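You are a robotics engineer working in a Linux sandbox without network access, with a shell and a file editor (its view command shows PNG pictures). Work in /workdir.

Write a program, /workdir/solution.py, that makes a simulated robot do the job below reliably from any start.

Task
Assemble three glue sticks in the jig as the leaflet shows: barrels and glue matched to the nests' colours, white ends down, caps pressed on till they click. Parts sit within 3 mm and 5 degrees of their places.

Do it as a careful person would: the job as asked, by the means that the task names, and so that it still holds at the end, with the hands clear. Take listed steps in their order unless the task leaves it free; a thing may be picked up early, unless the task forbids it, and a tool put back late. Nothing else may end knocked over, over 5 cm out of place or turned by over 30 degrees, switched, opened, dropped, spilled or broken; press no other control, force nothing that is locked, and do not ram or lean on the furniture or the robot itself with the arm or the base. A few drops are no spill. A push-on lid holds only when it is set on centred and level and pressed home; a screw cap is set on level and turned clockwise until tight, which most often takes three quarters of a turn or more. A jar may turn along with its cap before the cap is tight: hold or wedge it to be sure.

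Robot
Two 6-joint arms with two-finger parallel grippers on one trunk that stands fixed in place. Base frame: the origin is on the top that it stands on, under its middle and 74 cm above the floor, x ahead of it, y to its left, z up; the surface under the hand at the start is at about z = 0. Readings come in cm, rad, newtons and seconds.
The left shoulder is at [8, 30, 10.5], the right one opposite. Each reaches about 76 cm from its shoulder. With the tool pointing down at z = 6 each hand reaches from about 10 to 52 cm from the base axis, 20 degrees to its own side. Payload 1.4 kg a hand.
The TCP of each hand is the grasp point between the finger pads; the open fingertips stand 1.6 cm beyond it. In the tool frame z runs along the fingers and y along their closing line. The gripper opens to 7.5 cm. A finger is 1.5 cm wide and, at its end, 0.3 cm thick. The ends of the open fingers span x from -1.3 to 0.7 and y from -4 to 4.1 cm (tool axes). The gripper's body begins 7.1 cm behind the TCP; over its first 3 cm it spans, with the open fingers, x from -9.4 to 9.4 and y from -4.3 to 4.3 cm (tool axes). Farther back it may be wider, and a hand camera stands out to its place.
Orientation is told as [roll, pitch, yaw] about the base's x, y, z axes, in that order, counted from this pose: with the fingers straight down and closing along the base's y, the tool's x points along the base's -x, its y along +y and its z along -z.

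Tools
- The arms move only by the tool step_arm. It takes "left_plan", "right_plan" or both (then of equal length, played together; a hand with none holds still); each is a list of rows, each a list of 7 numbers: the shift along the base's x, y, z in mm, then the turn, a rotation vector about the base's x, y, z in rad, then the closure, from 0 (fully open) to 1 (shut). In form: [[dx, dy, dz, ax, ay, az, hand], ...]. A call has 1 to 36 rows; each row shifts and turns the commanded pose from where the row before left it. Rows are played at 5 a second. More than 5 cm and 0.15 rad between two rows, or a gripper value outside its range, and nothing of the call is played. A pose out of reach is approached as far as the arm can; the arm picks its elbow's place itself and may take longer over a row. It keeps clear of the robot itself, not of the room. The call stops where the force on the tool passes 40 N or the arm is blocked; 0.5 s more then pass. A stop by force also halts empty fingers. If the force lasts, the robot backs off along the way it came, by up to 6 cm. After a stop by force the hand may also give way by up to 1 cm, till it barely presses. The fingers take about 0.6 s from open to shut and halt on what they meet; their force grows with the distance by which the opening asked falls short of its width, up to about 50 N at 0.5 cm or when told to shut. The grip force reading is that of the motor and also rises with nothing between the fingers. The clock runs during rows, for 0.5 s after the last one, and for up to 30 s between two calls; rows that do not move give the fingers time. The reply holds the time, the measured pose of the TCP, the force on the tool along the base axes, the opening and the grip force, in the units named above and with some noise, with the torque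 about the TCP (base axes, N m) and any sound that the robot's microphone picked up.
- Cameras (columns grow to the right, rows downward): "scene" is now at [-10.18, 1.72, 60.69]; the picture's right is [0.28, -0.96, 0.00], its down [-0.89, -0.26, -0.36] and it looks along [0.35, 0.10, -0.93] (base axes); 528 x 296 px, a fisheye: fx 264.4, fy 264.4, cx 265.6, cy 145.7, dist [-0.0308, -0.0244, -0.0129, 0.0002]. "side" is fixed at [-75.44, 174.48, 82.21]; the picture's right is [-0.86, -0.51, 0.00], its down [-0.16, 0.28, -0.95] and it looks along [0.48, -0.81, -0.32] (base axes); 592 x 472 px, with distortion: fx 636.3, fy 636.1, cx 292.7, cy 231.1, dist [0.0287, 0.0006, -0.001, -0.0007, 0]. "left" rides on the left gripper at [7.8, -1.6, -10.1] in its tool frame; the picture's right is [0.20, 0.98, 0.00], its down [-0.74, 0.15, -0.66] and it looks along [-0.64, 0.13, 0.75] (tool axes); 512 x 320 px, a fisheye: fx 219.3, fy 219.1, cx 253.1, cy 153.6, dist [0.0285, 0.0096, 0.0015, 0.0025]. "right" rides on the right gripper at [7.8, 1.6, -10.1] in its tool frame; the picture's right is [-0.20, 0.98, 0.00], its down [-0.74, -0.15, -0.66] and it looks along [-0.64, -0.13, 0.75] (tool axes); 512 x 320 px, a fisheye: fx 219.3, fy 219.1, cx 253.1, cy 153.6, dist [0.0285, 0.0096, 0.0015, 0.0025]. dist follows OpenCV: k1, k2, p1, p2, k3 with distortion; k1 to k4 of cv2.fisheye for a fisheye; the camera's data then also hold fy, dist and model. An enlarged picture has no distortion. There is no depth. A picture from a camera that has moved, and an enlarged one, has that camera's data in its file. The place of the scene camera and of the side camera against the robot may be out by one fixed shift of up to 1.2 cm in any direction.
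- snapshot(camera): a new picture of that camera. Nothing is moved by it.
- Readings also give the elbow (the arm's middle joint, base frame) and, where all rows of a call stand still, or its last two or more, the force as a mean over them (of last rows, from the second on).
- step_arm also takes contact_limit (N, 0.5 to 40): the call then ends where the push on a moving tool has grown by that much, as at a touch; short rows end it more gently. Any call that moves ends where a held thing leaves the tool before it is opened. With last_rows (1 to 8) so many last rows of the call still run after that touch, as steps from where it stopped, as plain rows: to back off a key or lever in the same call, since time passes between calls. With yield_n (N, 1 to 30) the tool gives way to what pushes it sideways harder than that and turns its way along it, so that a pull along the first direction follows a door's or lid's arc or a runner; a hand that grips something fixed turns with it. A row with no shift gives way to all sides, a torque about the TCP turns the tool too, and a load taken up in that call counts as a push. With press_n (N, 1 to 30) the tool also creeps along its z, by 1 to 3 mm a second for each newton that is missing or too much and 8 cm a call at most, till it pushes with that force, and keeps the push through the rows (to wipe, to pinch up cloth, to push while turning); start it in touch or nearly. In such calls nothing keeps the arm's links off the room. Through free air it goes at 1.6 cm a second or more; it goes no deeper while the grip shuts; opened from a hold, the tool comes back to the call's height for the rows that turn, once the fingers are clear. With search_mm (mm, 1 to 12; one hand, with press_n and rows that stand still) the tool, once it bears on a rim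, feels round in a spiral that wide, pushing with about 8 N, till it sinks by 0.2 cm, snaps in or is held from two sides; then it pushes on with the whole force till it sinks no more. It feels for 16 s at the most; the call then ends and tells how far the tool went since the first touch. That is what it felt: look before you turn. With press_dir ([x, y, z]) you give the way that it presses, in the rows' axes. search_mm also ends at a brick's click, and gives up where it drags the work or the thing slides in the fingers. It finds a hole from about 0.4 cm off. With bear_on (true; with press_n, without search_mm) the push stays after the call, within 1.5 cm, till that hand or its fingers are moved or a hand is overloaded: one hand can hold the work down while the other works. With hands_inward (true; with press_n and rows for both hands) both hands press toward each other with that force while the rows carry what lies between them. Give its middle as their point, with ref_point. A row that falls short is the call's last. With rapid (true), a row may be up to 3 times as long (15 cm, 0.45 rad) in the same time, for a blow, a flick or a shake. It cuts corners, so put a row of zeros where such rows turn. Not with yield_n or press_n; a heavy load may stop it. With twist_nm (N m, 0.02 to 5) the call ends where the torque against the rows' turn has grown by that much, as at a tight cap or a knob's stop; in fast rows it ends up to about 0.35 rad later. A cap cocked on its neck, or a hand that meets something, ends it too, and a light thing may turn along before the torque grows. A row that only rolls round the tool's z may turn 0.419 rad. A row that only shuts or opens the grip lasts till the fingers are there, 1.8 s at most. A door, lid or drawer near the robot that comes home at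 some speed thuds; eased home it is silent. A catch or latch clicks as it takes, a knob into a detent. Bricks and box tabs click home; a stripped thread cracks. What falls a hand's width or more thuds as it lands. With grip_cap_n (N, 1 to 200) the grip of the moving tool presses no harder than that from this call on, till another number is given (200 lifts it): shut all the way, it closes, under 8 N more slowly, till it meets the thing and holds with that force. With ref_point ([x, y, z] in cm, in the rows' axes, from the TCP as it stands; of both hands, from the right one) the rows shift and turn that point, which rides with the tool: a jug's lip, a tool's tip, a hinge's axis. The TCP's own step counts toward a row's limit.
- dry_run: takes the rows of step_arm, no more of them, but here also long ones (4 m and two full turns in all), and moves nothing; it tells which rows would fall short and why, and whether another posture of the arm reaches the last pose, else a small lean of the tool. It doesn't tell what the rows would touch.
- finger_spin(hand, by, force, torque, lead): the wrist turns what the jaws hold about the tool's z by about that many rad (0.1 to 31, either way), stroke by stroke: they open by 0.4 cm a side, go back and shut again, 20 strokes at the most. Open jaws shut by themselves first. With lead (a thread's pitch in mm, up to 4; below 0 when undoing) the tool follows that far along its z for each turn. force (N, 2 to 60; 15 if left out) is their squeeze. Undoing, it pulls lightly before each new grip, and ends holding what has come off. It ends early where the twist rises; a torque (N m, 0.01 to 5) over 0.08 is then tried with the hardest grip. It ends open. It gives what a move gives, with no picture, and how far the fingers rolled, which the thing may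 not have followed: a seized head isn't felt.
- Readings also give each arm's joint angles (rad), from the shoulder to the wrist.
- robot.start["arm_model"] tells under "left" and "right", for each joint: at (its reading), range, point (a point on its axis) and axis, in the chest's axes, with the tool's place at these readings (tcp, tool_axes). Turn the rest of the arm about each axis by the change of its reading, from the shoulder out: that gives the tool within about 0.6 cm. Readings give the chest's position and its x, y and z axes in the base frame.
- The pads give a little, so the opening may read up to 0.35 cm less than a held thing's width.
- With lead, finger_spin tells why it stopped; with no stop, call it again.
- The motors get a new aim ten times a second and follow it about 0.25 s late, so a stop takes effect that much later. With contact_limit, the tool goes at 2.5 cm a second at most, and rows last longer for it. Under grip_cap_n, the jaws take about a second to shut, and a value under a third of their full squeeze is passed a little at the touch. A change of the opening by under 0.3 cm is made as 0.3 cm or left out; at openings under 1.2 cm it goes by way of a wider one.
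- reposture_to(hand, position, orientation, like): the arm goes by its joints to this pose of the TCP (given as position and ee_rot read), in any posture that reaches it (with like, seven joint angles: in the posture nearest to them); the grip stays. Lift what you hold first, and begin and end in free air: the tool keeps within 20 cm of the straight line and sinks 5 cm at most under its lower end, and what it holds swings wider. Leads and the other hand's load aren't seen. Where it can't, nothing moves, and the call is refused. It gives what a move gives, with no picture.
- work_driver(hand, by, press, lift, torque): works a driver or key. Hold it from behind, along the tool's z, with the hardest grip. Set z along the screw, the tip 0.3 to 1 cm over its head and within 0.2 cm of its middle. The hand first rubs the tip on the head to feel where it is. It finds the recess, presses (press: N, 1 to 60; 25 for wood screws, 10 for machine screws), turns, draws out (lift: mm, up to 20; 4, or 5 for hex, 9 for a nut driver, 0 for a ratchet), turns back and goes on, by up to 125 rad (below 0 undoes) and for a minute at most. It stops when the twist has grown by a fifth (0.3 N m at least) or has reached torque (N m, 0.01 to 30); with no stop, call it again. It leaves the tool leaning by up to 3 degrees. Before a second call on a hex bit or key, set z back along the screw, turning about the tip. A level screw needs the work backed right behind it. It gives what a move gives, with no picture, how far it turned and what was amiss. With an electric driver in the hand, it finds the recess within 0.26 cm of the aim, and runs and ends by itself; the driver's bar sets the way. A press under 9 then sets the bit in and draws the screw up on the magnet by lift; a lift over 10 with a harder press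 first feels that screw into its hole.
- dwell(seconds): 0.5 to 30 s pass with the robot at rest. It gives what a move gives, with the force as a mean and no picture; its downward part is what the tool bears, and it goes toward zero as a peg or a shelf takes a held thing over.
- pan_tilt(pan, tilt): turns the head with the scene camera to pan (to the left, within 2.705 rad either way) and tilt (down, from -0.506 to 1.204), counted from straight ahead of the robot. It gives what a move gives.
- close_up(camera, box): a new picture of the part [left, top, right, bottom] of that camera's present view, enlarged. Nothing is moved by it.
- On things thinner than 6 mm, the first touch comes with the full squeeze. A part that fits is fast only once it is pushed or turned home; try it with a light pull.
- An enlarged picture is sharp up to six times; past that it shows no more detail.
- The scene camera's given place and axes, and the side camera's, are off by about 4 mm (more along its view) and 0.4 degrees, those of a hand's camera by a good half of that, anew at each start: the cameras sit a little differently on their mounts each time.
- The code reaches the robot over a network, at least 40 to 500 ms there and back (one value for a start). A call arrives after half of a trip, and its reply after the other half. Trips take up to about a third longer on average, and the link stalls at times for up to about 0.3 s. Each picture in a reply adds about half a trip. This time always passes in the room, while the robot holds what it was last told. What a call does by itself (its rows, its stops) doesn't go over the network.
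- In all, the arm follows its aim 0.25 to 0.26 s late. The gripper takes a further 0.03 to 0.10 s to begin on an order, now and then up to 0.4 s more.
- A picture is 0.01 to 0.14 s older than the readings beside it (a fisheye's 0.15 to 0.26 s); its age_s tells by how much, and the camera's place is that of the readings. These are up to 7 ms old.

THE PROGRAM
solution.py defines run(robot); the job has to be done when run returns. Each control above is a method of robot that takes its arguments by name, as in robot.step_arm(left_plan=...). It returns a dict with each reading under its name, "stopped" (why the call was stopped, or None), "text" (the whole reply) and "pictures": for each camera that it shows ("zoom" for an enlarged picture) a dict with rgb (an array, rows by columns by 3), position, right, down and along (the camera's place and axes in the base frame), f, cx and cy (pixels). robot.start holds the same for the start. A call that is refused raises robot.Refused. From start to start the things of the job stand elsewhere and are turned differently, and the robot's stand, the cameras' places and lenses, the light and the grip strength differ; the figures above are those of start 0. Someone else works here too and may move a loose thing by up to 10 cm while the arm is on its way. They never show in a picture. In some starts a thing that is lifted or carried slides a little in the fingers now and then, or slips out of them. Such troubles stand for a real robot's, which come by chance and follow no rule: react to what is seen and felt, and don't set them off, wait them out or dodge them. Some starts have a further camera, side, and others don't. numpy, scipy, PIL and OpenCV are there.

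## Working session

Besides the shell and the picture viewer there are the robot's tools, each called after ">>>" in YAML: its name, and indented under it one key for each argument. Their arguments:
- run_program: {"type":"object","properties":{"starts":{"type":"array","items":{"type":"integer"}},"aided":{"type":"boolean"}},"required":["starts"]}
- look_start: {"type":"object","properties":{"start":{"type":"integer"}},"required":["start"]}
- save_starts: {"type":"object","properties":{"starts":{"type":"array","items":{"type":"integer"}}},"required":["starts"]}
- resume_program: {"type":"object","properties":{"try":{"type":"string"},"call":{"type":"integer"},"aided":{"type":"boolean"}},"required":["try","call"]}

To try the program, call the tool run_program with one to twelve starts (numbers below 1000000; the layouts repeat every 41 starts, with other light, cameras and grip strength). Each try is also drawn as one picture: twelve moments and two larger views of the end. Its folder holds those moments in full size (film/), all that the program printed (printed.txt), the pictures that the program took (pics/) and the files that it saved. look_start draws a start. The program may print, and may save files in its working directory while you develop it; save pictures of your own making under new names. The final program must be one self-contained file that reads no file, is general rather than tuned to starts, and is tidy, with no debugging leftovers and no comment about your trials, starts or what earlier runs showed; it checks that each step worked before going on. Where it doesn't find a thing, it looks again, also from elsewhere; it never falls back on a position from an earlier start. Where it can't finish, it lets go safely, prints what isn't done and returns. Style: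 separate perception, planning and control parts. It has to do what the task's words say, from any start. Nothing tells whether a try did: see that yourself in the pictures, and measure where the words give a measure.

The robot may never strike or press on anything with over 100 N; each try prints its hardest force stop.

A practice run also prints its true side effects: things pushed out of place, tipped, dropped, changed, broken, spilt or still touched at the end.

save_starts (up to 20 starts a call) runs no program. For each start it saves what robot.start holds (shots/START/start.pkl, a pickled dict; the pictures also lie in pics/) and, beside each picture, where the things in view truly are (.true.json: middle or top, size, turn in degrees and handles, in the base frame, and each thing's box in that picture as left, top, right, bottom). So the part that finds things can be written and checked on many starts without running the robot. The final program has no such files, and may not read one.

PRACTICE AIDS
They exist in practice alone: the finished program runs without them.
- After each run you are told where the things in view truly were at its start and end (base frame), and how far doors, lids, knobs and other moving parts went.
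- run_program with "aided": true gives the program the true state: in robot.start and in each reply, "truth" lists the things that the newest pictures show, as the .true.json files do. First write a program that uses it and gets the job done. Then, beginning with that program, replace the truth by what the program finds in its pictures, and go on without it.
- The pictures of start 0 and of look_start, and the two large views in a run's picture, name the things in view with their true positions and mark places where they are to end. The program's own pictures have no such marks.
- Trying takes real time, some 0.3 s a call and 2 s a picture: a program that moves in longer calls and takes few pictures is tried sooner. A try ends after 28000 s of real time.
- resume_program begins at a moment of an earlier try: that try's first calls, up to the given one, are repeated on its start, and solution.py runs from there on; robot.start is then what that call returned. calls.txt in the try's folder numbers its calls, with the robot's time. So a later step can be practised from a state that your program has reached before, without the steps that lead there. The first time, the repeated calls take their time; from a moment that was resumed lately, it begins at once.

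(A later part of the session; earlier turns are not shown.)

```bash
cd /workdir; cat dev/p3_plan.py; cat dev/t_plan.py
```

```text
# ======================================================================================
# Planning
# ======================================================================================

FULL_OPENING = 7.5
LIFT = 5.0                # height from which a grasp is approached and to which a hand withdraws
JOINT_MARGIN = 0.1


def signed_angle(axis, start, end):
    """The turn about an axis that takes one vector as near as possible to another."""
    along = np.sum(start * axis, -1) * np.sum(end * axis, -1)
    return np.arctan2(np.cross(start, end) @ axis, np.sum(start * end, -1) - along)


def spun(axis, angles, vectors):
    return (turn(np.multiply.outer(angles, axis)) @ vectors[..., None])[..., 0]


class Chain:
    """Kinematics of an arm with a base joint, three parallel pitch joints, a yaw and a roll joint."""

    def __init__(self, start, side):
        model, chest = start["arm_model"][side], np.array(start["chest position"])
        self.used = [i for i, (low, high) in enumerate(model["range"]) if high > low]
        self.home, self.limits, self.axes = (np.array(model[key], float)[self.used] for key in ("at", "range", "axis"))
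        self.axes = unit(self.axes)
        self.points = np.array(model["point"])[self.used] + chest
        self.home_tool = make_pose(model["tcp"] + chest, nearest_rotation(np.transpose(model["tool_axes"])))
        self.wrist = self.points[4] + self.axes[4] * (self.axes[4] @ (self.points[5] - self.points[4]))

    def links(self, joints):
        """For each joint the motion, from the start posture, of the link that follows it."""
        motions, total = [], np.eye(4)
        for i, (axis, point) in enumerate(zip(self.axes, self.points)):
            rotation = turn(np.multiply.outer(joints[..., i] - self.home[i], axis))
            total = total @ make_pose(point - rotation @ point, rotation)
            motions.append(total)
        return motions

    def tool(self, joints):
        return self.links(joints)[-1] @ self.home_tool

    def joints_for(self, poses):
        """Closed-form inverse kinematics; a pose beyond reach gives a stretched elbow."""
        base, pitch, _, _, yaw, roll = self.axes
        foot, shoulder, elbow, hinge = self.points[:4]
        move = poses @ inverse(self.home_tool)
        wrist = carry(move, [self.wrist])[..., 0, :] - foot
        d_base = signed_angle(base, self.wrist - foot, wrist)
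        pointing, sideways = (spun(base, -d_base, move[..., :3, :3] @ axis) for axis in (roll, yaw))
        d_pitch = signed_angle(pitch, roll, pointing)
        d_yaw = signed_angle(yaw, roll, spun(pitch, -d_pitch, pointing))
        d_roll = signed_angle(roll, yaw, spun(yaw, -d_yaw, spun(pitch, -d_pitch, sideways)))
        span = foot + spun(base, -d_base, wrist) + spun(pitch, d_pitch, hinge - self.wrist) - shoulder
        upper, fore = elbow - shoulder, hinge - elbow
        cosine = (norm(span) ** 2 - upper @ upper - fore @ fore) / (2 * norm(upper) * norm(fore))
        d_elbow = np.arccos(np.clip(cosine, -1, 1)) - signed_angle(pitch, upper, fore)
        d_shoulder = signed_angle(pitch, upper + spun(pitch, d_elbow, fore), span)
        joints = self.home + np.stack([d_base, d_shoulder, d_elbow, d_pitch - d_shoulder - d_elbow, d_yaw, d_roll], -1)
        middle = self.limits.mean(1)
        return middle + (joints - middle + np.pi) % (2 * np.pi) - np.pi

    def margin(self, joints):
        """Distance from the joint limits and from the stretched elbow."""
        limits = np.minimum(joints - self.limits[:, 0], self.limits[:, 1] - joints).min(-1)
        return np.minimum(limits, joints[..., 2] - 0.3)


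class Calibration:
    """Where a hand and its camera truly are, learned from the camera's sightings of the jig."""
    SIGMAS = np.array([0.035] * 6 + [0.012] * 6           # joint offsets and their slopes
                      + [0.7, 0.7, 0.2] + [0.003] * 3     # place of the arm
                      + [0.17] * 3 + [0.005] * 3)         # seat of the camera
    FLOOR = np.diag([0.05] * 3 + [0.002] * 3) ** 2        # what the model does not explain

    def __init__(self, chain):
        self.chain, self.sightings = chain, []
        self.values, self.covariance = np.zeros(len(self.SIGMAS)), np.diag(self.SIGMAS ** 2)

    def _terms(self, values, joints):
        offsets = values[:6] + values[6:12] * (joints - self.chain.home)
        return offsets, motion(values[12:18], self.chain.points[0]), motion(values[18:], np.zeros(3))

    def correction(self, joints, values=None):
        """The motion from the hand's pose as read to its true pose."""
        offsets, place, _ = self._terms(self.values if values is None else values, joints)
        return place @ self.chain.tool(joints + offsets) @ inverse(self.chain.tool(joints))

    def camera(self, joints, as_read, values=None):
        values = self.values if values is None else values
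        return self.correction(joints, values) @ as_read @ self._terms(values, joints)[2]

    def links(self, joints):
        offsets, place, _ = self._terms(self.values, joints)
        return [place @ link for link in self.chain.links(joints + offsets)]

    def joints_for(self, poses):
        """The joint readings at which the hand truly has these poses."""
        joints = self.chain.joints_for(inverse(motion(self.values[12:18], self.chain.points[0])) @ poses)
        return joints - self._terms(self.values, joints - self.values[:6])[0]

    def add(self, joints, as_read, seen, covariance):
        weight = np.linalg.cholesky(np.linalg.inv(covariance + self.FLOOR)).T
        self.sightings.append((joints, as_read, seen, weight))
        joints, as_read, seen, weights = map(np.array, zip(*self.sightings))

        def residuals(sigmas):
            miss = twist_between(self.camera(joints, as_read, sigmas * self.SIGMAS), seen)
            return np.concatenate([(weights @ miss[..., None]).ravel(), sigmas])

        fit = least_squares(residuals, self.values / self.SIGMAS, loss="soft_l1", f_scale=2.5, max_nfev=8)
        self.values = fit.x * self.SIGMAS
        self.covariance = np.linalg.inv(fit.jac.T @ fit.jac) * np.outer(self.SIGMAS, self.SIGMAS)


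class Body:
    """An arm's shape: balls for keeping clear of things, solids for what it hides and obstructs."""
    # Balls of one finger as (x, distance from its inner face, z, radius) in the tool frame.
    FINGER = np.array([(0.3, 0.15, 1.3, 0.35), (-0.3, 0.15, 1.1, 0.35), (0.3, 0.4, 0.0, 0.5), (-1.3, 0.4, -0.1, 0.5),
                       (0.1, 0.7, -1.5, 0.8), (-2.2, 0.7, -1.5, 0.8), (-0.2, 1.2, -3.3, 1.3), (-3.6, 1.2, -3.5, 1.3),
                       (-0.7, 1.9, -5.5, 2.2), (-4.3, 1.9, -5.7, 2.2), (-7.9, 1.9, -6.2, 2.2)])
    HAND = np.array([(x, y, -7.6, 2.0) for x in (-8.2, -4.4, -0.4) for y in (-4.2, 0, 4.2)]
                    + [(-4.4, 0, -10, 3.8), (-4.4, 0, -13.5, 3.8), (-8, 0, -10, 2.5)])
    FINGER_CORNERS = np.array([(0.85, 0, 1.65), (0.85, 0.35, 1.65), (-0.4, 0, 1.65), (-0.4, 0.35, 1.65),
                               (0.9, 0, -6), (0.9, 3.4, -5.5), (0.9, 3.4, -6.5), (-8.5, 0, -6), (-8.5, 3.4, -6)])

    def __init__(self, calibration, camera_in_tool):
        self.calibration, chain = calibration, calibration.chain
        foot, shoulder, elbow, hinge, yaw_point, _ = chain.points
        housing = camera_in_tool[:3, 3] - 1.5 * axis_of(camera_in_tool)
        stalk = np.linspace((0, 0, -12.7), housing, 5)[:-1]
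        self.hand = np.vstack([self.HAND, np.c_[stalk, np.full(4, 1.3)], [*housing, 2.2]])
        motor = chain.wrist + 1.65 * (yaw_point - chain.wrist)
        self.limbs = [(1, shoulder, elbow, 5.0), (2, elbow, hinge, 5.5), (3, chain.wrist, motor, 5.0)]
        self.pedestal = Solid.rod(foot * [1, 1, 0], shoulder * UP + foot * [1, 1, 0] + 3 * UP, 6.0)
        self.mount = Solid.box(make_pose(foot * [1, 1, 0]), (-4.5, 4.5), (-10.5, 10.5), (0, 1.8))

    def fingers(self, tool, opening):
        return [Solid(carry(tool, (self.FINGER_CORNERS + opening / 2 * EY) * [1, side, 1])) for side in (-1, 1)]

    def solids(self, joints, opening):
        links = self.calibration.links(joints)
        tool = links[-1] @ self.calibration.chain.home_tool
        limbs = [Solid.rod(*carry(links[link], [start - 3 * unit(end - start), end + 3 * unit(end - start)]), radius)
                 for link, start, end, radius in self.limbs]
        return [*limbs, Solid.box(tool, (-9.5, 1), (-6.5, 6.5), (-9, -6)), *self.fingers(tool, opening),
                Solid.rod(*carry(tool, [(-4.4, 0, -8), (-4.4, 0, -17)]), 3.3),
                Solid.rod(*carry(tool, self.hand[[-5, -1], :3]), 1.4)]

    def clearance(self, joints, obstacles, opening, load=()):
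        """The least distance of the arm from the bench, the obstacles and itself; `load` are held balls."""
        links = self.calibration.links(joints)
        finger = self.FINGER + [0, opening / 2, 0, 0]
        balls = np.vstack([self.hand, finger, finger * [1, -1, 1, 1], np.reshape(load, (-1, 4))])
        centres, radii = [carry(links[-1] @ self.calibration.chain.home_tool, balls[:, :3])], [balls[:, 3]]
        for link, start, end, radius in self.limbs:
            centres.append(carry(links[link], np.linspace(start, end, int(norm(end - start) / 6) + 2)[link == 1:]))
            radii.append(np.full(centres[-1].shape[-2], radius))
        shoulder, elbow = np.moveaxis(carry(links[1], self.limbs[0][1:3]), -2, 0)[..., None, :]
        outer, outer_radii = np.concatenate([centres[0], centres[3]], -2), np.concatenate([radii[0], radii[3]])
        share = np.clip(np.sum((outer - shoulder) * unit(elbow - shoulder), -1) / norm(elbow - shoulder), 0, 1)
        own = np.minimum(norm(outer - shoulder - share[..., None] * (elbow - shoulder)) - self.limbs[0][3],
                         np.minimum(self.pedestal.distance(outer), self.mount.distance(outer))) - outer_radii
        centres, radii = np.concatenate(centres, -2), np.concatenate(radii)
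        gaps = centres[..., 2] - radii
        for solid in obstacles:
            near = ((centres > solid.low - 9) & (centres < solid.high + 9)).all(-1)
            gaps[near] = np.minimum(gaps[near], solid.distance(centres[near]) - np.broadcast_to(radii, near.shape)[near])
        return np.minimum(gaps.min(-1), own.min(-1))


def tool_rotation(azimuth, tilt):
    """Fingers leaning from straight down towards an azimuth, closing level, camera underneath."""
    return (turn(np.multiply.outer(azimuth, UP)) @ turn(np.multiply.outer(tilt, -EY))) @ np.diag([-1.0, 1.0, -1.0])


def load_balls(shape, in_tool):
    levels = np.linspace(0.6 * shape.radius, shape.length - 0.6 * shape.radius, int(shape.length / 1.5) + 1)
    return np.c_[carry(in_tool, np.outer(levels, UP)), np.full(len(levels), 1.1 * shape.radius)]


def plan_path(body, start, goal, obstacles, opening, load=(), wanted=2.0):
    """Joint waypoints from start to goal on a lazily checked roadmap, or None."""
    chain, random = body.calibration.chain, np.random.default_rng(0)

    def clearance(joints):
        wrist = carry(chain.links(joints)[-1], [chain.wrist])[..., 0, :] - chain.points[0]
        ahead = spun(chain.axes[0], joints[..., 0] - chain.home[0], unit((chain.wrist - chain.points[0]) * [1, 1, 0]))
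        return np.minimum(body.clearance(joints, obstacles, opening, load), np.sum(wrist * ahead, -1) - 5)

    ends = np.array([start, goal])
    end_gaps = clearance(ends)

    def free(joints):
        ways = np.abs(joints[:, None] - ends).max(-1)
        return clearance(joints) >= np.minimum(wanted, (end_gaps - 0.25 + 7 * ways).min(1))

    lifted = [chain.joints_for(raised(chain.tool(ends), height) @ make_pose(rotation=turn(lean * EY)))
              for height in (4, 9, 15) for lean in (0, -0.3, -0.6)]
    along = start + random.uniform(0, 1, (260, 1)) * (goal - start)
    nodes = np.vstack([*lifted, along + random.normal(0, 1, (260, 6)) * random.uniform(0.1, 0.6, (260, 1))])
    nodes = nodes[chain.margin(nodes) > JOINT_MARGIN]
    nodes = np.vstack([ends, nodes[free(nodes)][:70]])
    lengths = norm((nodes[:, None] - nodes) * [1.5, 1.5, 1.2, 0.8, 0.8, 0.5]) + 0.15
    checked = set()
    for _ in range(400):
        previous = dijkstra(lengths, directed=False, indices=1, return_predecessors=True)[1]
        if previous[0] < 0:
            return None
        route = [0]
        while route[-1] != 1:
            route.append(previous[route[-1]])
        for a, b in zip(route, route[1:]):
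            if (a, b) not in checked:
                if not free(np.linspace(nodes[a], nodes[b], int(lengths[a, b] / 0.035) + 2)).all():
                    lengths[a, b] = lengths[b, a] = 0
                    break
                checked.add((a, b))
        else:
            return nodes[route[1:]]
    return None


@dataclass(frozen=True)
class Handling:
    """How a kind of part is gripped and put in."""
    heights: tuple        # grasp points along the axis, the best first
    tilt: float           # best angle between the fingers and the part's axis
    opening: float        # of the fingers around it
    force: float          # of the grip, N
    mouth: float          # height of the rim that it goes into or over
    depth: float          # how far the hand takes it in
    seat: float           # height of its lower end when it is home


HANDLING = {
    "barrel": Handling((4.7, 5.4, 4.0), 1.15, 5.0, 25, JigModel.RIM, 1.9, JigModel.FLOOR),
    "core": Handling((7.3, 6.3), 0.55, 4.6, 14, JigModel.FLOOR + 10.4, 4.2, JigModel.FLOOR + 2.4),
    "cap": Handling((2.3, 1.7), 0.4, 5.4, 30, JigModel.FLOOR + 10.4, 2.0, JigModel.FLOOR + 8.4),
}


@dataclass
class Transfer:
    """One way to take a part and put it down; the poses are the hand's."""
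    side: str
    cost: float
    above: np.ndarray
    grasp: np.ndarray
    release: np.ndarray


def posture_cost(body, poses, obstacles, opening, load=()):
    """Cost of hand poses: small with room to spare, infinite if out of reach or touching something."""
    joints = body.calibration.joints_for(poses)
    margin, cost = body.calibration.chain.margin(joints), np.full(poses.shape[:-2], np.inf)
    usable = margin > JOINT_MARGIN
    if usable.any():
        gap = body.clearance(joints[usable], obstacles, opening, load)
        cost[usable] = np.where(gap > 0.1, 2 * ramp(gap, 1.6, 0) ** 2 + 2 * ramp(margin[usable], 0.4, 0) ** 2, np.inf)
    return cost


def grasp_poses(part_pose, height, tilts, azimuths):
    """Hand poses (tilt, azimuth) that close across the part's axis."""
    rotations = swing(UP, axis_of(part_pose)) @ tool_rotation(azimuths[None, :], tilts[:, None])
    return make_pose(origin(part_pose) + height * axis_of(part_pose), rotations)


def approach_options(body, grasps, obstacles, opening):
    """The best pose above each grasp, with the wrist eased where it must be, and the cost of both."""
    at = posture_cost(body, grasps, obstacles, opening)
    cost, above = np.full(at.shape, np.inf), grasps.copy()
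    usable = np.isfinite(at)
    for lean in (0.0, -0.17, -0.34) if usable.any() else ():
        halfway, top = (raised(grasps[usable], share * LIFT) @ make_pose(rotation=turn(share * lean * EY))
                        for share in (0.5, 1))
        option = np.full(at.shape, np.inf)
        option[usable] = (at[usable] - lean + 0.5 * posture_cost(body, halfway, obstacles, opening)
                          + 0.5 * posture_cost(body, top, obstacles, opening))
        better = option < cost
        cost[better], above[better] = option[better], top[better[usable]]
    return cost, above


def release_cost(body, releases, obstacles, opening, rise):
    """Cost of coming down by `rise` to each release pose and of opening the fingers there."""
    cost = posture_cost(body, releases, obstacles, opening)
    for share in (0.5, 1):
        usable = np.isfinite(cost)
        cost[usable] += 0.5 * posture_cost(body, raised(releases[usable], share * rise), obstacles, opening)
    outward = unit((origin(releases) - body.calibration.chain.points[0]) * [1, 1, 0])
    return cost + 0.5 * np.sum(releases[..., :3, 1] * outward, -1) ** 2


def plan_transfer(bodies, kind, source, target, at_source, at_target, rise):
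    """The cheapest way, with either arm, to bring a part from one pose to another, or None."""
    handling, best = HANDLING[kind], None
    tilts, azimuths = np.radians(np.arange(-115, 116, 5)), np.radians(np.arange(-180, 180, 10))
    for (side, body), (rank, height) in itertools.product(bodies.items(), enumerate(handling.heights)):
        grasps = grasp_poses(source, height, tilts, azimuths)
        leans = angle_between(axis_of(grasps), -UP)
        pick, above = np.full(leans.shape, np.inf), grasps.copy()
        steep = (leans < 1.25) & (np.abs(grasps[..., 2, 1]) < 0.3)
        pick[steep], above[steep] = approach_options(body, grasps[steep], at_source[side], handling.opening)
        pick += 6 * np.abs(grasps[..., 2, 1])
        rows = np.flatnonzero(np.isfinite(pick).any(1))
        if not len(rows):
            continue
        releases = grasp_poses(target, height, tilts[rows], azimuths)
        place = release_cost(body, releases, at_target[side], handling.opening, rise)
        total = pick[rows].min(1) + place.min(1) + 1.5 * np.abs(tilts[rows] - handling.tilt) + 0.4 * rank
        i = total.argmin()
        if total[i] < (best.cost if best else np.inf):
            row, column = rows[i], pick[rows[i]].argmin()
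            best = Transfer(side, total[i], above[row, column], grasps[row, column], releases[i, place[i].argmin()])
    return best


exec(''.join(open(f'/workdir/dev/{f}.py').read() for f in ('p1_base','p2_see','p3_plan')))
import pickle,json,glob,time,sys
np.set_printoptions(precision=2,suppress=True,linewidth=200)
def truth(i):
    T={}
    for f in glob.glob(f'/workdir/shots/{i}/pics/*.true.json'):
        for t in json.load(open(f))['things']: T[(t['name'],tuple(t['centre']))]=t
    return list(T.values())
for i in map(int,sys.argv[1:]):
    s=pickle.load(open(f'/workdir/shots/{i}/start.pkl','rb'));T=truth(i)
    bodies={}
    for side in ('left','right'):
        ch=Chain(s,side);cam=inverse(ch.home_tool)@camera_pose(s['pictures'][side]);bodies[side]=Body(Calibration(ch),cam)
    q=ch.home+np.random.uniform(-.4,.1,(5,6));assert np.abs(ch.joints_for(ch.tool(q))-q).max()<0.01
    yj=[t for t in T if t['name']=='blue stick barrel'][0]['centre'][1]-29
    jig=make_pose([28,yj,0]);fixed=[Solid.box(jig,(-4.6,3.5),(-14.5,14.5),(0,1.2)),Solid.rod(np.array([0,0,0.]),np.array([-12,0,62.]),5)]
    fixed+=[Solid.rod(np.array([28,yj+n,0]),np.array([28,yj+n,4.]),2.45) for n in JigModel.NESTS]
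    lf=[t for t in T if t['name']=='leaflet']
    lf=lf[0] if lf else dict(centre=[50,yj,0],yaw=-90)
    yaw=np.radians(lf['yaw']+90);fixed.append(LeafletModel().solid(make_pose(np.array([*lf['centre'][:2],0])-9.65*heading(yaw),turn(yaw*UP))))
    parts=[]
    for t in T:
        k=t['name'].split()[-1];c=np.array(t['centre'])
        if k in SHAPES:
            ax=EX if k=='barrel' else UP
            P=make_pose(c-SHAPES[k].length/2*ax,swing(UP,ax));parts.append([k,t['name'].split()[0],P])
            if k=='barrel':
                for sx in (1.6,7.4): fixed.append(Solid.box(make_pose(origin(P)*[1,1,0]),(sx-.35,sx+.35),(-2.4,2.4),(0,2.2)))
    sol=lambda p:Solid.rod(origin(p[2]),origin(p[2])+SHAPES[p[0]].length*axis_of(p[2]),SHAPES[p[0]].radius*1.03)
    out=f'{i:2d} yj{yj:4.0f} ';t0=time.time()
    for k in ('barrel','core','cap'):
        for col,n in (('blue',-7.5),('purple',0),('yellow',7.5)):
            H=HANDLING[k];p=[p for p in parts if p[0]==k and (p[1]==col or p[1]=='jumbo')][0]
            obs=fixed+[sol(o) for o in parts if o is not p]
            obt=fixed+[sol(o) for o in parts if o is not p and not(o[1]==col and k=='cap')]
            tg=make_pose([28,yj+n,H.mouth-H.depth])
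            tr=plan_transfer(bodies,k,p[2],tg,dict(left=obs,right=obs),dict(left=obt,right=obt),H.depth+2.5)
            if tr is None: out+=f' {k[:2]} NONE      '
            else:
                g=np.degrees(angle_between(axis_of(tr.release),-UP));az=np.degrees(np.arctan2(tr.release[1,2],tr.release[0,2]))
                b=bodies[tr.side];ld=load_balls(SHAPES[k],inverse(tr.grasp)@p[2])
                path=plan_path(b,b.calibration.joints_for(tr.above),b.calibration.joints_for(raised(tr.release,H.depth+2.5)),obs,3,ld)
                out+=f' {tr.side[0]}{tr.cost:3.1f},{g:2.0f},{az:3.0f},{len(path) if path is not None else "X"}'
            p[2]=make_pose([28,yj+n,H.seat]);p[1]=col
        out+=' |'
    print(out,round(time.time()-t0,1),flush=True)
```

```bash
cd /workdir; cat dev/p2_see.py
```

```text
# ======================================================================================
# Perception
# ======================================================================================

HUES = {"yellow": 50, "purple": 286, "blue": 212}
TONES = (*HUES, "label", "pale", "dark", "bench", "any")
TONE = {name: index for index, name in enumerate(TONES)}


def ramp(value, zero, one):
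    return np.clip((value - zero) / (one - zero), 0, 1)


def camera_pose(picture):
    axes = nearest_rotation([picture["right"], picture["down"], picture["along"]])
    return make_pose(picture["position"], axes.T)


class Lens:
    """The projection of a fisheye camera or of an enlarged, undistorted picture."""

    def __init__(self, picture):
        self.focal = np.array([picture["f"], picture.get("fy", picture["f"])])
        self.centre = np.array([picture["cx"], picture["cy"]])
        self.bend = picture["dist"] if picture.get("model") == "fisheye" else None
        self.size = np.array(np.shape(picture["rgb"])[1::-1])

    def project(self, local):
        if self.bend is None:
            return self.centre + self.focal * local[..., :2] / np.maximum(local[..., 2:], 1e-2)
        radial = norm(local[..., :2]) + 1e-9
        angle = np.arctan2(radial, local[..., 2])
        bent = angle * np.polyval([*self.bend[::-1], 1], np.minimum(angle, 1.4) ** 2)
        return self.centre + self.focal * local[..., :2] * (bent / radial)[..., None]

    def covers(self, pixels, border=3):
        return ((pixels >= border) & (pixels <= self.size - 1 - border)).all(-1)


class View:
    """A picture, the best known pose of its camera, and each pixel's likeness to each tone."""

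    def __init__(self, picture, pose, gains):
        self.lens, self.pose, self.eye = Lens(picture), pose, origin(pose)
        self.image = cv2.GaussianBlur(np.asarray(picture["rgb"], np.float32), (0, 0), 0.8)
        balanced = self.image * np.float32(gains) / 255
        hue, saturation, value = cv2.split(cv2.cvtColor(balanced, cv2.COLOR_RGB2HSV))

        def near(centre, width):
            return ramp(np.abs((hue - centre + 180) % 360 - 180), width + 10, width)

        vivid = ramp(saturation, 0.17, 0.3) * ramp(value * saturation, 0.015, 0.04)
        colours = [near(centre, 22) * vivid for centre in HUES.values()]
        bench = near(140, 38) * ramp(saturation, 0.08, 0.18)
        level = np.median(value[bench > 0.5]) if (bench > 0.5).mean() > 0.03 else 0.62
        chroma = value * saturation / level
        dark = ramp(value / level, 0.68, 0.45) * ramp(chroma, 0.24, 0.14)
        pale = ramp(saturation, 0.3, 0.18) * ramp(value / level, 0.5, 0.75) * (1 - bench)
        self.tones = np.stack([*colours, np.max(colours, 0), pale, dark, bench, np.ones_like(hue)])

    def project(self, points):
        return self.lens.project((points - self.eye) @ self.pose[:3, :3])

    def tone_at(self, pixels, tones):
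        column, row = np.moveaxis(np.clip(np.rint(pixels), 0, self.lens.size - 1).astype(int), -1, 0)
        return self.tones[tones, row, column]

    def colour_at(self, pixels):
        """Interpolated colours at pixels (n, m, 2)."""
        return cv2.remap(self.image, pixels.astype(np.float32), None, cv2.INTER_LINEAR,
                         borderMode=cv2.BORDER_REPLICATE)

    def shows(self, points, blinds):
        shown = self.lens.covers(self.project(points))
        for solid in blinds:
            shown &= ~solid.hides(self.eye, points, 0.08)
        return shown


@dataclass
class Edges:
    """Points on a model's edges, with the direction to the side on which their tone lies."""
    points: np.ndarray
    tangents: np.ndarray
    inward: np.ndarray
    tones: np.ndarray
    facing: np.ndarray

    @classmethod
    def joined(cls, pieces):
        shapes = (3,), (3,), (3,), (), ()
        return cls(*(np.concatenate([np.broadcast_to(piece[i], (len(piece[0]),) + shape) for piece in pieces])
                     for i, shape in enumerate(shapes)))


@dataclass(frozen=True)
class Shape:
    """A round part. Its frame has the origin in the end that goes down and z along its axis."""
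    length: float
    radius: float
    walls: tuple    # (from, to, radius, tone)
    rings: tuple    # (height, radius, tone, side of the tone along z, side from which all of it shows)


SHAPES = {
    "barrel": Shape(10.4, 1.65,
                    ((0.3, 1.4, 1.65, "pale"), (1.7, 8.1, 1.65, "own"), (8.6, 10.2, 1.53, "own")),
                    ((0.05, 1.52, "pale", 1, -1), (1.5, 1.65, "own", 1, 0), (10.4, 1.53, "own", -1, 1))),
    "core": Shape(8.8, 1.25,
                  ((0.15, 0.7, 1.25, "pale"), (1.0, 8.6, 1.24, "own")),
                  ((0.0, 1.25, "pale", 1, -1), (0.8, 1.25, "own", 1, 0), (8.77, 1.21, "own", -1, 1))),
    "cap": Shape(2.9, 1.8,
                 ((0.1, 2.7, 1.8, "dark"),),
                 ((0.0, 1.8, "dark", 1, -1), (2.87, 1.72, "dark", -1, 1))),
}


class RoundModel:
    """How a barrel, a core or a cap looks."""

    def __init__(self, kind, colour):
        self.shape = SHAPES[kind]
        self.tone = {**TONE, "own": TONE[colour or "dark"]}

    @staticmethod
    def _sight_axes(poses, eye):
        """Directions from the axis towards the eye and across; the eye's distance and height."""
        sight = eye - origin(poses)
        height = np.sum(sight * axis_of(poses), -1)
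        radial = sight - height[..., None] * axis_of(poses)
        return unit(radial), np.cross(axis_of(poses), unit(radial)), norm(radial), height

    def probes(self, poses, eye):
        """Points that should (weight > 0) or should not (weight < 0) show a tone."""
        shape, own = self.shape, self.tone["own"]
        toward, across, _, height = self._sight_axes(poses, eye)
        rows = []
        for low, high, radius, tone in shape.walls:
            for level in np.linspace(low + 0.1, high - 0.1, int(high - low + 2)):
                for angle in (-1.0, -0.45, 0.45, 1.0):
                    rows.append((level, radius * np.cos(angle), radius * np.sin(angle), self.tone[tone], 1, 0))
                rows += [(level, 0.15, side * (radius + 0.35), own, -1.5, 0) for side in (-1, 1)]
                if self.tone[tone] != own:
                    rows += [(level, 0.9 * radius, side * 0.4 * radius, own, -1, 0) for side in (-1, 1)]
        for level, end in ((-0.3, -1), (shape.length + 0.3, 1)):
            for angle in np.linspace(-1, 1, 5):
                reach = shape.radius + 0.15
                rows.append((level, reach * np.cos(angle), reach * np.sin(angle), own, -1, end))
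        level, depth, side, tones, weights, end = np.array(rows).T
        depth = np.where(end * (height[..., None] - level) > 0, -depth, depth)
        points = (origin(poses)[..., None, :] + level[:, None] * axis_of(poses)[..., None, :]
                  + depth[..., None] * toward[..., None, :] + side[:, None] * across[..., None, :])
        return points, tones.astype(int), weights

    def edges(self, pose, eye):
        foot, axis = origin(pose), axis_of(pose)
        toward, across, distance, height = self._sight_axes(pose, eye)
        pieces = []
        for low, high, radius, tone in self.shape.walls:
            levels = np.linspace(low, high, int((high - low) / 0.2) + 2)[:, None]
            rim = np.arccos(min(radius / distance, 1))
            for side in (-1, 1):
                out = np.cos(rim) * toward + side * np.sin(rim) * across
                pieces.append((foot + levels * axis + radius * out, axis, -out, self.tone[tone], distance > 2 * radius))
        angles = (np.arange(48) + 0.5) * np.pi / 24
        out = np.outer(np.cos(angles), toward) + np.outer(np.sin(angles), across)
        for level, radius, tone, side, end in self.shape.rings:
            near = distance * np.cos(angles) > radius + 0.12 * distance
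            open_end = end * (height - level) > 0.05 * distance
            inward = np.where(near[:, None], side * axis, -out)
            tones = np.where(open_end & (near | (tone == "dark")), TONE["any"], self.tone[tone])
            pieces.append((foot + level * axis + radius * out, np.cross(axis, out), inward, tones, near | open_end))
        return Edges.joined(pieces)


class JigModel:
    """The jig: three nests in a row along y on a plate, each with a colour label on its -x side."""
    NESTS = (7.5, 0.0, -7.5)
    FLOOR, RIM, RADIUS = 1.2, 4.0, 2.4
    PLATE_X, PLATE_Y = (-4.5, 3.4), (-11.96, 11.96)
    LABEL_X, LABEL_Y = (-4.1, -2.7), 2.0

    @classmethod
    def label_points(cls, nest):
        return np.array([(x, nest + y, cls.FLOOR) for x in (-3.8, -3.4, -3.0) for y in (-1.6, -0.8, 0, 0.8, 1.6)])

    @classmethod
    def plate_points(cls):
        return np.array([(x, y, cls.FLOOR) for x in (-3.9, -3.0, 2.6) for y in (-11.0, -4.7, -2.8, 2.8, 4.7, 11.0)])

    def probes(self, poses, eye):
        labels = np.vstack([self.label_points(nest) for nest in self.NESTS])
        around = [(x, nest + y, self.FLOOR) for nest in self.NESTS
                  for x, y in [*itertools.product((-4.6, -2.3), (-1.7, 1.7)), (-4.6, 0), (-3.4, -2.6), (-3.4, 2.6)]]
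        bench = [(x, y, 0) for x in (-5.8, 6.5) for y in np.linspace(-11, 11, 6)]
        groups = ((labels, "label", 1), (around, "label", -1.5), (self.plate_points(), "bench", -1),
                  (bench, "bench", 1))
        return grouped_probes(poses, groups)

    def edges(self, pose, eye):
        pieces = []
        out = heading(np.arange(40) * np.pi / 20)
        for nest in self.NESTS:
            for radius, level in ((self.RADIUS, self.RIM), (1.91, self.RIM), (1.706, self.RIM - 0.22)):
                points = np.array([0, nest, level]) + radius * out
                sight = unit(carry(inverse(pose), [eye])[0] - points)
                facing = (sight[:, 2] > 0.1) & ((level == self.RIM) | (sight[:, 2] > np.sum(sight * out, 1) + 0.05))
                pieces.append((points, np.cross(UP, out), -out, TONE["any"], facing))
            pieces += self._outline(self.LABEL_X, (nest - self.LABEL_Y, nest + self.LABEL_Y), 0.3, "label")
        pieces += self._outline(self.PLATE_X, self.PLATE_Y, 0.8, "any")
        edges, rotation = Edges.joined(pieces), pose[:3, :3]
        points = carry(pose, edges.points)
        for nest in self.NESTS:
            wall = Solid.rod(*carry(pose, [(0, nest, self.FLOOR), (0, nest, self.RIM)]), self.RADIUS + 0.15)
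            edges.facing &= (edges.points[:, 2] > self.FLOOR) | ~wall.hides(eye, points)
        return Edges(points, edges.tangents @ rotation.T, edges.inward @ rotation.T, edges.tones, edges.facing)

    def _outline(self, xs, ys, step, tone):
        corners = np.array([(xs[i], ys[j], self.FLOOR) for i, j in ((0, 0), (1, 0), (1, 1), (0, 1))])
        for start, end in zip(corners, np.roll(corners, -1, 0)):
            points = np.linspace(start, end, int(norm(end - start) / step) + 2)[1:-1]
            yield points, unit(end - start), np.cross(UP, unit(end - start)), TONE[tone], True


class LeafletModel:
    """The leaflet on its stand: origin in the middle of its lower edge, x towards the back."""
    HALF_WIDTH, HEIGHT, LEAN, DEPTH = 21.1, 26.3, 0.53, 19.3

    def probes(self, poses, eye):
        along, heights = np.linspace(-20.3, 20.3, 15), (2, 6, 10, 14, 18, 22)
        sheet = [(self.LEAN * z, y, z) for z in (0.6, 1.2) for y in along]
        sheet += [(self.LEAN * z, y, z) for z in heights for y in along[[0, -1]]]
        beside = [(self.LEAN * z, y, z) for z in heights for y in (-22, 22)]
        front = [(x, y, 0) for x in (-0.9, -2.0) for y in along]
        groups = (sheet, "pale", 1), (beside, "pale", -1), (front, "pale", -0.5), (front, "bench", 0.5)
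        return grouped_probes(poses, groups)

    def solid(self, pose):
        side = (0, 0), (self.LEAN * self.HEIGHT, self.HEIGHT), (self.LEAN * self.HEIGHT + 2, self.HEIGHT), (self.DEPTH, 0)
        return Solid(carry(pose, [(x, y, z) for x, z in side for y in (-self.HALF_WIDTH, self.HALF_WIDTH)]))


def grouped_probes(poses, groups):
    points = np.vstack([group[0] for group in groups])
    tones = np.concatenate([[TONE[tone]] * len(members) for members, tone, _ in groups])
    weights = np.concatenate([[weight] * len(members) for members, _, weight in groups])
    return carry(poses, points), tones, weights


class Guess:
    """An expected pose with its uncertainty: shifts and turns about a pivot, one sigma each."""

    def __init__(self, pose, shifts, turns, pivot=None):
        self.pose, self.pivot = pose, origin(pose) if pivot is None else pivot
        self.spread = np.array([[*shift, 0, 0, 0] for shift in shifts] + [[0, 0, 0, *axis] for axis in turns])

    def at(self, sigmas):
        return motion(sigmas @ self.spread, self.pivot) @ self.pose


@dataclass
class Sighting:
    pose: np.ndarray
    likeness: float          # agreement of the tones, at most 1
    support: float           # share of the visible edge points that the picture confirms
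    count: int               # number of confirmed edge points
    covariance: np.ndarray   # of the twist about the eye, from the picture alone

    @property
    def sure(self):
        return self.likeness > 0.4 and self.support > 0.5 and self.count >= 30


def likeness(view, model, poses, blinds=()):
    """How well the picture's tones agree with the model at each pose; hidden probes count little."""
    points, tones, weights = model.probes(poses, view.eye)
    shown = view.shows(points, blinds)
    agreement = (view.tone_at(view.project(points), tones) * shown) @ weights
    positive = np.maximum(weights, 0)
    return agreement / (0.8 * (shown @ positive) + 0.2 * positive.sum())


def blinds_near(view, model, guess, blinds):
    """The bodies that may hide part of the model."""
    steps = 2 * np.eye(len(guess.spread))
    points = model.probes(guess.at(np.vstack([steps, -steps])), view.eye)[0]
    return [solid for solid in blinds if solid.hides(view.eye, points, 0.3).any()]


def search(view, model, guess, blinds=(), rounds=7, samples=160):
    """Cross-entropy search for the pose whose tones agree best; returns it in sigmas of the guess."""
    random, size = np.random.default_rng(0), len(guess.spread)
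    mean, covariance = np.zeros(size), 1.7 * np.eye(size)
    for _ in range(rounds):
        tries = np.vstack([mean, random.multivariate_normal(mean, covariance, samples)])
        scores = likeness(view, model, guess.at(tries), blinds) - 0.008 * (tries ** 2).sum(1)
        best = tries[np.argsort(-scores)[:samples // 10]]
        mean, covariance = best.mean(0), 0.7 * np.cov(best.T) + 0.25 * covariance
    return mean


def find_edges(view, edges, reach):
    """For each model edge point the nearest fitting edge of the picture, along its normal."""
    pixels = view.project(edges.points)
    tangents = unit(view.project(edges.points + 0.01 * edges.tangents) - pixels)
    normals = tangents[:, ::-1] * [1, -1]
    inward = view.project(edges.points + 0.01 * edges.inward) - pixels
    normals *= np.where(np.sum(normals * inward, 1) > 0, -1, 1)[:, None]
    steps = np.arange(-reach - 3, reach + 3.1, 0.5)
    lines = pixels[:, None] + steps[:, None] * normals[:, None]
    profile = sum(view.colour_at(lines + side * tangents[:, None]) for side in (-1.5, 0, 1.5)) / 3
    slope = 2 * norm(gaussian_filter1d(profile, 1.5, axis=1, order=1))
    inside, outside = (view.tone_at(lines + side * normals[:, None], edges.tones[:, None]) for side in (-3, 3))
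    fitting = np.where(edges.tones[:, None] == TONE["any"], 1, 0.05 + inside * (1 - 0.75 * outside))
    peak = (slope >= np.roll(slope, 1, 1)) & (slope > np.roll(slope, -1, 1)) & (np.abs(steps) <= reach)
    merit = peak * (slope > 2.0) * np.sqrt(slope) * fitting * np.exp(-(steps / reach) ** 2)
    rows, best = np.arange(len(pixels)), np.clip(merit.argmax(1), 1, len(steps) - 2)
    before, at, after = (slope[rows, best + k] for k in (-1, 0, 1))
    offset = steps[best] + 0.5 * np.clip(0.5 * (before - after) / (before - 2 * at + after - 1e-6), -0.5, 0.5)
    found = (merit[rows, best] > 0) & (fitting[rows, best] > 0.12)
    return offset, normals, found


def locate(view, model, guess, blinds=()):
    """Fits the model to the picture: first by its tones, then by its edges."""
    blinds = blinds_near(view, model, guess, blinds)
    sigmas = search(view, model, guess, blinds)
    pixels_per_cm = view.lens.focal[0] / norm(origin(guess.pose) - view.eye)
    for reach in np.maximum(np.array([0.4, 0.3, 0.2, 0.13, 0.09, 0.06, 0.06]) * pixels_per_cm, 2.5):
        edges = model.edges(guess.at(sigmas), view.eye)
        visible = edges.facing & view.shows(edges.points, blinds)
        offset, normals, found = find_edges(view, edges, reach)
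        found &= visible

        def shift_by(steps, points=edges.points, normals=normals):
            return np.sum((view.project(carry(steps, points)) - view.project(points)) * normals, -1).T / 1e-3

        nudges = guess.at(sigmas + 1e-3 * np.eye(len(sigmas))) @ inverse(guess.at(sigmas))
        jacobian, step = shift_by(nudges), np.zeros(len(sigmas))
        for _ in range(6):
            residual = offset - jacobian @ step
            weights = found / (1 + (residual / (reach / 4)) ** 2) / max(1.5, reach / 2) ** 2
            step = np.linalg.solve(jacobian.T * weights @ jacobian + np.eye(len(sigmas)),
                                   jacobian.T @ (weights * offset) - sigmas)
        sigmas = sigmas + step
    confirmed = found & (np.abs(residual) < max(1.2, 0.03 * pixels_per_cm))
    jacobian = shift_by(motion(1e-3 * np.eye(6), view.eye))
    covariance = np.linalg.inv(jacobian.T * (weights * confirmed) @ jacobian + 1e-2 * np.eye(6))
    pose = guess.at(sigmas)
    return Sighting(pose, float(likeness(view, model, pose, blinds)), confirmed.sum() / max(visible.sum(), 1),
                    int(confirmed.sum()), covariance)
```

```bash
cd /workdir; cat dev/exp_base.py dev/e4.py dev/mont.py dev/kin0.py; ls runs runs/009_start17
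```

```text
import pickle, time, cv2
np.set_printoptions(precision=3,suppress=True,linewidth=200)
LOG=[]
def keep(tag,r):
    LOG.append((tag,{k:v for k,v in r.items() if k!='arm_model'}))
    return r
def pose(r,side): return np.array(r[side+'_position']),rpy2R(r[side+'_ee_rot'])
class A:
    def __init__(s,robot,side):
        s.robot=robot;s.side=side;s.r=robot.start;s.p,s.R=pose(s.r,side);s.g=0.0
    def go(s,p,R,step=3.0,hold=0,g=None,**kw):
        p=np.array(p,float)
        if g is not None: s.g=g
        d=p-s.p;w=logr(R@s.R.T)
        n=int(max(1,np.ceil(np.linalg.norm(d)/step),np.ceil(np.linalg.norm(w)/0.12)))
        rows=[[*(d*10/n),*(w/n),s.g]]*n+[[0,0,0,0,0,0,s.g]]*hold
        rows=[[float(x) for x in r] for r in rows]
        t=time.time()
        s.r=s.robot.step_arm(**{s.side+'_plan':rows},**kw)
        s.p,s.R=p,R
        pm,Rm=pose(s.r,s.side)
        print(s.side,'go',p,'err mm',10*(pm-p),'deg',np.degrees(logr(Rm@R.T)),'F',s.r[s.side+'_force'],'w',s.r[s.side+'_grip_width'],s.r['stopped'],'t',s.r['clock'],list(s.r.get('pictures',{})))
        return s.r
def project(p,X):
    d=np.atleast_2d(X)-p['position']
    x,y,z=d@p['right'],d@p['down'],d@p['along']
    if p.get('model')=='fisheye':
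        rr=np.hypot(x,y)+1e-12;th=np.arctan2(rr,z); k=p['dist']
        td=th*(1+k[0]*th**2+k[1]*th**4+k[2]*th**6+k[3]*th**8)
        return np.stack([p['cx']+p['f']*td*x/rr, p['cy']+p['fy']*td*y/rr],1)
    return np.stack([p['cx']+p['f']*x/z,p['cy']+p['f']*y/z],1)
def zoom(robot,cam,p,X,w):
    c=project(p,X)[0];H,W=p['rgb'].shape[:2]
    box=[int(max(0,c[0]-w)),int(max(0,c[1]-w)),int(min(W-1,c[0]+w)),int(min(H-1,c[1]+w))]
    return robot.close_up(camera=cam,box=box)
STD=('clock','left_','right_','chest','head pan')
def extra(r): return [l for l in r['text'].split('\n') if not l.startswith(STD) and 'joints allow' not in l]
class B:
    def __init__(s,robot,side):
        s.robot=robot;s.side=side;s.r=robot.start;s.K=Kin(robot.start,side);s.g=0.0
    @property
    def q(s): return np.array(s.r[s.side+'_joint angles'])[s.K.idx]
    @property
    def pose(s): return pose(s.r,s.side)
    def send(s,rows,**kw):
        for i in range(0,len(rows),36):
            s.r=s.robot.step_arm(**{s.side+'_plan':[[float(x) for x in r] for r in rows[i:i+36]]},**kw)
            if extra(s.r): print('   >>',extra(s.r))
            if s.r['stopped']: break
        return s.r
    def goq(s,q,hold=1):
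        q0=s.q;n=int(max(2,np.abs(q-q0).max()/0.06))
        P=[s.K.fk(q0+(q-q0)*t) for t in np.linspace(0,1,n+1)]
        rows=[[*(10*(b[0]-a[0])),*logr(b[1]@a[1].T),s.g] for a,b in zip(P,P[1:])]
        s.send(rows+[[0]*6+[s.g]]*hold)
        p,R=P[-1];pm,Rm=s.pose
        print(s.side,'goq',p,'err mm',10*(pm-p),'deg',np.degrees(logr(Rm@R.T)),'dq',s.q-q,s.r['stopped'],s.r['clock'])
    def goj(s,p,R,**k):
        q,e=s.K.ik(np.array(p,float),R,s.q)
        if e>0.05 or s.K.margin(q)<0.05: print('unreachable',p); return False
        s.goq(q,**k); return True
    def rel(s,d,w=(0,0,0),step=3.0,hold=0,g=None,**kw):
        if g is not None: s.g=g
        d=np.array(d,float);w=np.array(w,float)
        n=int(max(1,np.ceil(np.linalg.norm(d)/step),np.ceil(np.linalg.norm(w)/0.1)))
        r=s.send([[*(d*10/n),*(w/n),s.g]]*n+[[0]*6+[s.g]]*hold,**kw)
        print(s.side,'rel',d,'->',s.pose[0],r[s.side+'_ee_rot'],'F',r[s.side+'_force'],r.get(s.side+'_mean force'),'w',r[s.side+'_grip_width'],r[s.side+'_grasp_force'],r['stopped'],r['clock'])
        return r
    def gol(s,p,R,**kw):
        pm,Rm=s.pose
        return s.rel(np.array(p)-pm,logr(R@Rm.T),**kw)
import builtins
_out=open('out.txt','w')
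def print(*a,**k): builtins.print(*a,file=_out,flush=True)
class C(B):
    def __init__(s,robot,side,dq,dz=0):
        B.__init__(s,robot,side);s.dq=np.radians(dq);s.dz=np.array([0,0,dz])
    def rd(s,p,R):
        q,e=s.K.ik(np.array(p,float)-s.dz,R,s.q+s.dq)
        if e>0.05: print('UNREACH',p)
        return q-s.dq
    def true(s):
        p,R=s.K.fk(s.q+s.dq);return p+s.dz,R
    def J(s,p,R): s.goq(s.rd(p,R))
    def L(s,p,R,n=1,**k):
        t=s.K.fk(s.rd(p,R))
        for i in range(n): s.gol(*t,**k)
    def look(s,tag,X=None,w=110,snap=True):
        r=keep(tag,s.robot.snapshot(camera=s.side));p,R=s.pose
        X=p+R@np.array(X if X is not None else [1,0,1.])
        r=keep(tag+' zoom',zoom(s.robot,s.side,r['pictures'][s.side],X,w))
        for t in r['truth']:
            if tag.split()[0] in t['name'] and 'tray' not in t['name'] and t['centre'][2]>3: print('     truth',t['name'],t['centre'],t['tilt'],t['foot_top_z'])
        return r
def clos(w): return 1-w/7.5
def run(robot):
    r=robot.pan_tilt(pan=0.0,tilt=0.9)
    sp=keep('scene',robot.snapshot(camera='scene'))['pictures']['scene']
    def sc(tag,X,w=45):
        r=keep(tag,zoom(robot,'scene',sp,X,w))
        for t in r['truth']:
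            if tag.split()[0] in t['name'] and 'tray' not in t['name']: print('     truth',t['name'],t['centre'],t['tilt'],t['foot_top_z'])
    a=C(robot,'left',[0.2,0.9,0.1,0.3,2.3,-3.6],0.35)
    b=C(robot,'right',[0.6,0,0.8,-1.5,0,-0.5],-0.13)
    beta=0.4
    R=toolR(0,-beta);P=np.array([28.7,29,2.7]);a.g=clos(5.2)
    a.J(P+[0,0,9],toolR(0,0.0))
    a.L(P+[0,0,4.5],toolR(0,-0.25),hold=1);a.look('blue pre')
    a.L(P,R,step=1.5,hold=1,n=2);a.look('blue at')
    a.rel([0,0,0],g=1,hold=3,grip_cap_n=25);a.look('blue held')
    a.L(P+[0,0,5],toolR(0,-0.2),step=1.5)
    a.L(P+[0,0,15],toolR(0,0.4))
    Rp=toolR(-1.0,np.pi/2-beta);N=np.array([28,-7.5,0])
    a.J(N+[0,0,17],Rp)
    a.L(N+[0,0,10.2],Rp,hold=1,n=2);a.look('blue hover',[4,0,2]);sc('blue s',N+[0,0,6])
    a.rel([0,0,-3.0],step=0.4,contact_limit=10,hold=2);a.look('blue in',[4,0,2])
    a.rel([0,0,0],g=clos(5.5),hold=2);a.look('blue rel',[4,0,2])
    a.rel(-6*Rp[:,2]+[0,0,3]);a.rel([0,0,8]);a.J([36,30,22],toolR(0,0.5));sc('blue s2',N+[0,0,6])
    T=[t for t in robot.start['truth'] if t['name']=='blue glue core'][0]
    th=0.55;R=toolR(0.9,th);P=np.array([*T['centre'][:2],7.7]);b.g=clos(4.8)
    b.J([36,-30,22],toolR(0,0.5));b.J(P+[0,0,12],R)
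    b.L(P+[0,0,4.5],R,hold=1);b.look('blue cpre',[2,0,5])
    b.L(P,R,step=1.5,hold=1,n=2);b.look('blue cat')
    b.rel([0,0,0],g=1,hold=4,grip_cap_n=12);b.look('blue cheld')
    b.L(P+[0,0,13],R)
    Rp=toolR(0.8,th);b.J(N+[0,0,21],Rp)
    b.L(N+[0,0,19.8],Rp,hold=1,n=3);b.look('blue chover',[3.5,0,6]);sc('blue s3',N+[0,0,12])
    LOG.clear();print('=====')
    def tr(r,name,near):
        return min([t for t in r['truth'] if t['name']==name],key=lambda t:np.linalg.norm(np.array(t['centre'])-near))
    b.look('blue m',[3.5,0,6],45)
    b.rel([0.2,-0.2,-0.6]);r=b.look('blue c2',[3.5,0,6],45)
    b.rel([0,0,-2.0],step=0.3,contact_limit=8,hold=2);r=b.look('blue c3',[3.5,0,6])
    b.rel([0,0,-3.5],step=0.4,contact_limit=8,hold=2);r=b.look('blue c4',[2,0,3])
    b.rel([0,0,0],g=clos(4.5),hold=2);r=b.look('blue c5',[2,0,3])
    b.rel([0,0,3],hold=1);r=b.look('blue c6',[2,0,5],60)
    b.rel([0,0,5]);sc('blue s4',N+[0,0,10])
    th=0.4;R=toolR(0.2,th);P=np.array([30.4,-25.7,2.8]);b.g=clos(5.4)
    b.J(P+[0,0,15],R)
    b.L(P+[0,0,5],R,hold=1);b.look('cap pre',[2,0,5])
    b.L(P,R,step=1.5,hold=1,n=2);b.look('cap at')
    b.rel([0,0,0],g=1,hold=4,grip_cap_n=25);r=b.look('cap held',w=60)
    b.L(P+[0,0,14],R)
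    Rp=toolR(0.8,th);b.J(N+[0,0,17],Rp)
    b.L(N+[0,0,15.5],Rp,hold=1,n=2);r=b.look('cap hover',[1,0,3],80)
    for i in range(2):
        c=np.array(tr(r,'jumbo stick cap',N+[0,0,14])['centre'])
        b.rel([*(N-c)[:2],-0.2],hold=1);r=b.look('cap hover2',[1,0,3],60)
    b.rel([0,0,-3.5],step=0.3,contact_limit=8,hold=2);r=b.look('cap touch',[1,0,3],80)
    for f in (8,14,20,26,30):
        r=b.rel([0,0,0],hold=5,press_n=f,press_dir=[0,0,-1]);rr=b.look('cap p%d'%f,[1,0,3],80)
        if 'click' in r['text']: break
    b.rel([0,0,0],g=clos(5.5),hold=2);b.rel([0,0,4]);b.look('cap done',[2,0,5],80);sc('cap s5',N+[0,0,10])
    pickle.dump(LOG,open('log.pkl','wb'))
import sys,pickle,cv2,numpy as np,glob
run=sorted(glob.glob('/workdir/runs/'+sys.argv[1]+'*'))[-1]
L=pickle.load(open(run+'/log.pkl','rb'));S=int(sys.argv[2]) if len(sys.argv)>2 else 400
ims=[]
for tag,r in L:
    if 'zoom' in r.get('pictures',{}):
        im=cv2.resize(r['pictures']['zoom']['rgb'][:,:,::-1],(S,S),interpolation=cv2.INTER_AREA);cv2.putText(im,tag,(3,14),0,0.5,(0,0,255),1);ims.append(im)
n=1600//S
while len(ims)%n: ims.append(ims[0]*0)
cv2.imwrite('/workdir/view/m.png',np.vstack([np.hstack(ims[i:i+n]) for i in range(0,len(ims),n)]))
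import numpy as np
from scipy.spatial.transform import Rotation as Rot
R0=np.diag([-1.,1.,-1.])
def rotv(v): return Rot.from_rotvec(v).as_matrix()
def logr(R): return Rot.from_matrix(R).as_rotvec()
def rpy2R(rpy): return Rot.from_euler('xyz',rpy).as_matrix()@R0
def toolR(az,tilt,roll=0):
    return rotv([0,0,az])@rotv([0,-tilt,0])@R0@rotv([0,0,roll])
class Kin:
    def __init__(s,start,side):
        m=start['arm_model'][side]; c=np.array(start['chest position'])
        idx=[0,1,3,4,5,6]; s.idx=idx
        s.q0=np.array(m['at'])[idx]; s.rng=np.array(m['range'])[idx]
        s.pt=np.array(m['point'])[idx]+c; s.ax=np.array(m['axis'],float)[idx]
        s.ax/=np.linalg.norm(s.ax,axis=1)[:,None]
        s.tcp=np.array(m['tcp'])+c
        U,_,V=np.linalg.svd(np.array(m['tool_axes']).T); s.R=U@V
    def fk(s,q,full=False):
        R=np.eye(3);t=np.zeros(3);P=[];A=[]
        for i in range(6):
            P.append(R@s.pt[i]+t);A.append(R@s.ax[i])
            Ri=rotv(s.ax[i]*(q[i]-s.q0[i]))
            t=t+R@(s.pt[i]-Ri@s.pt[i]);R=R@Ri
        p=R@s.tcp+t
        if full: return p,R@s.R,np.array(P),np.array(A)
        return p,R@s.R
    def ik(s,p,R,q,n=60):
        q=np.array(q,float)
        for _ in range(n):
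            pp,RR,P,A=s.fk(q,True)
            e=np.r_[p-pp,20*logr(R@RR.T)]
            if np.linalg.norm(e)<1e-3: break
            J=np.vstack([np.cross(A,pp-P).T,20*A.T])
            d=np.linalg.solve(J.T@J+0.5*np.eye(6),J.T@e)
            d*=min(1,0.4/np.abs(d).max())
            q=np.clip(q+d,s.rng[:,0],s.rng[:,1])
        return q,np.linalg.norm(e)
    def margin(s,q): return min((q-s.rng[:,0]).min(),(s.rng[:,1]-q).min())
runs:
002_start1
005_start0
006_start0
007_start0
007_start13
007_start17
008_start17
009_start17

runs/009_start17:
calls.txt
film
film.png
log.pkl
out.txt
pics
printed.txt
solution.py
```

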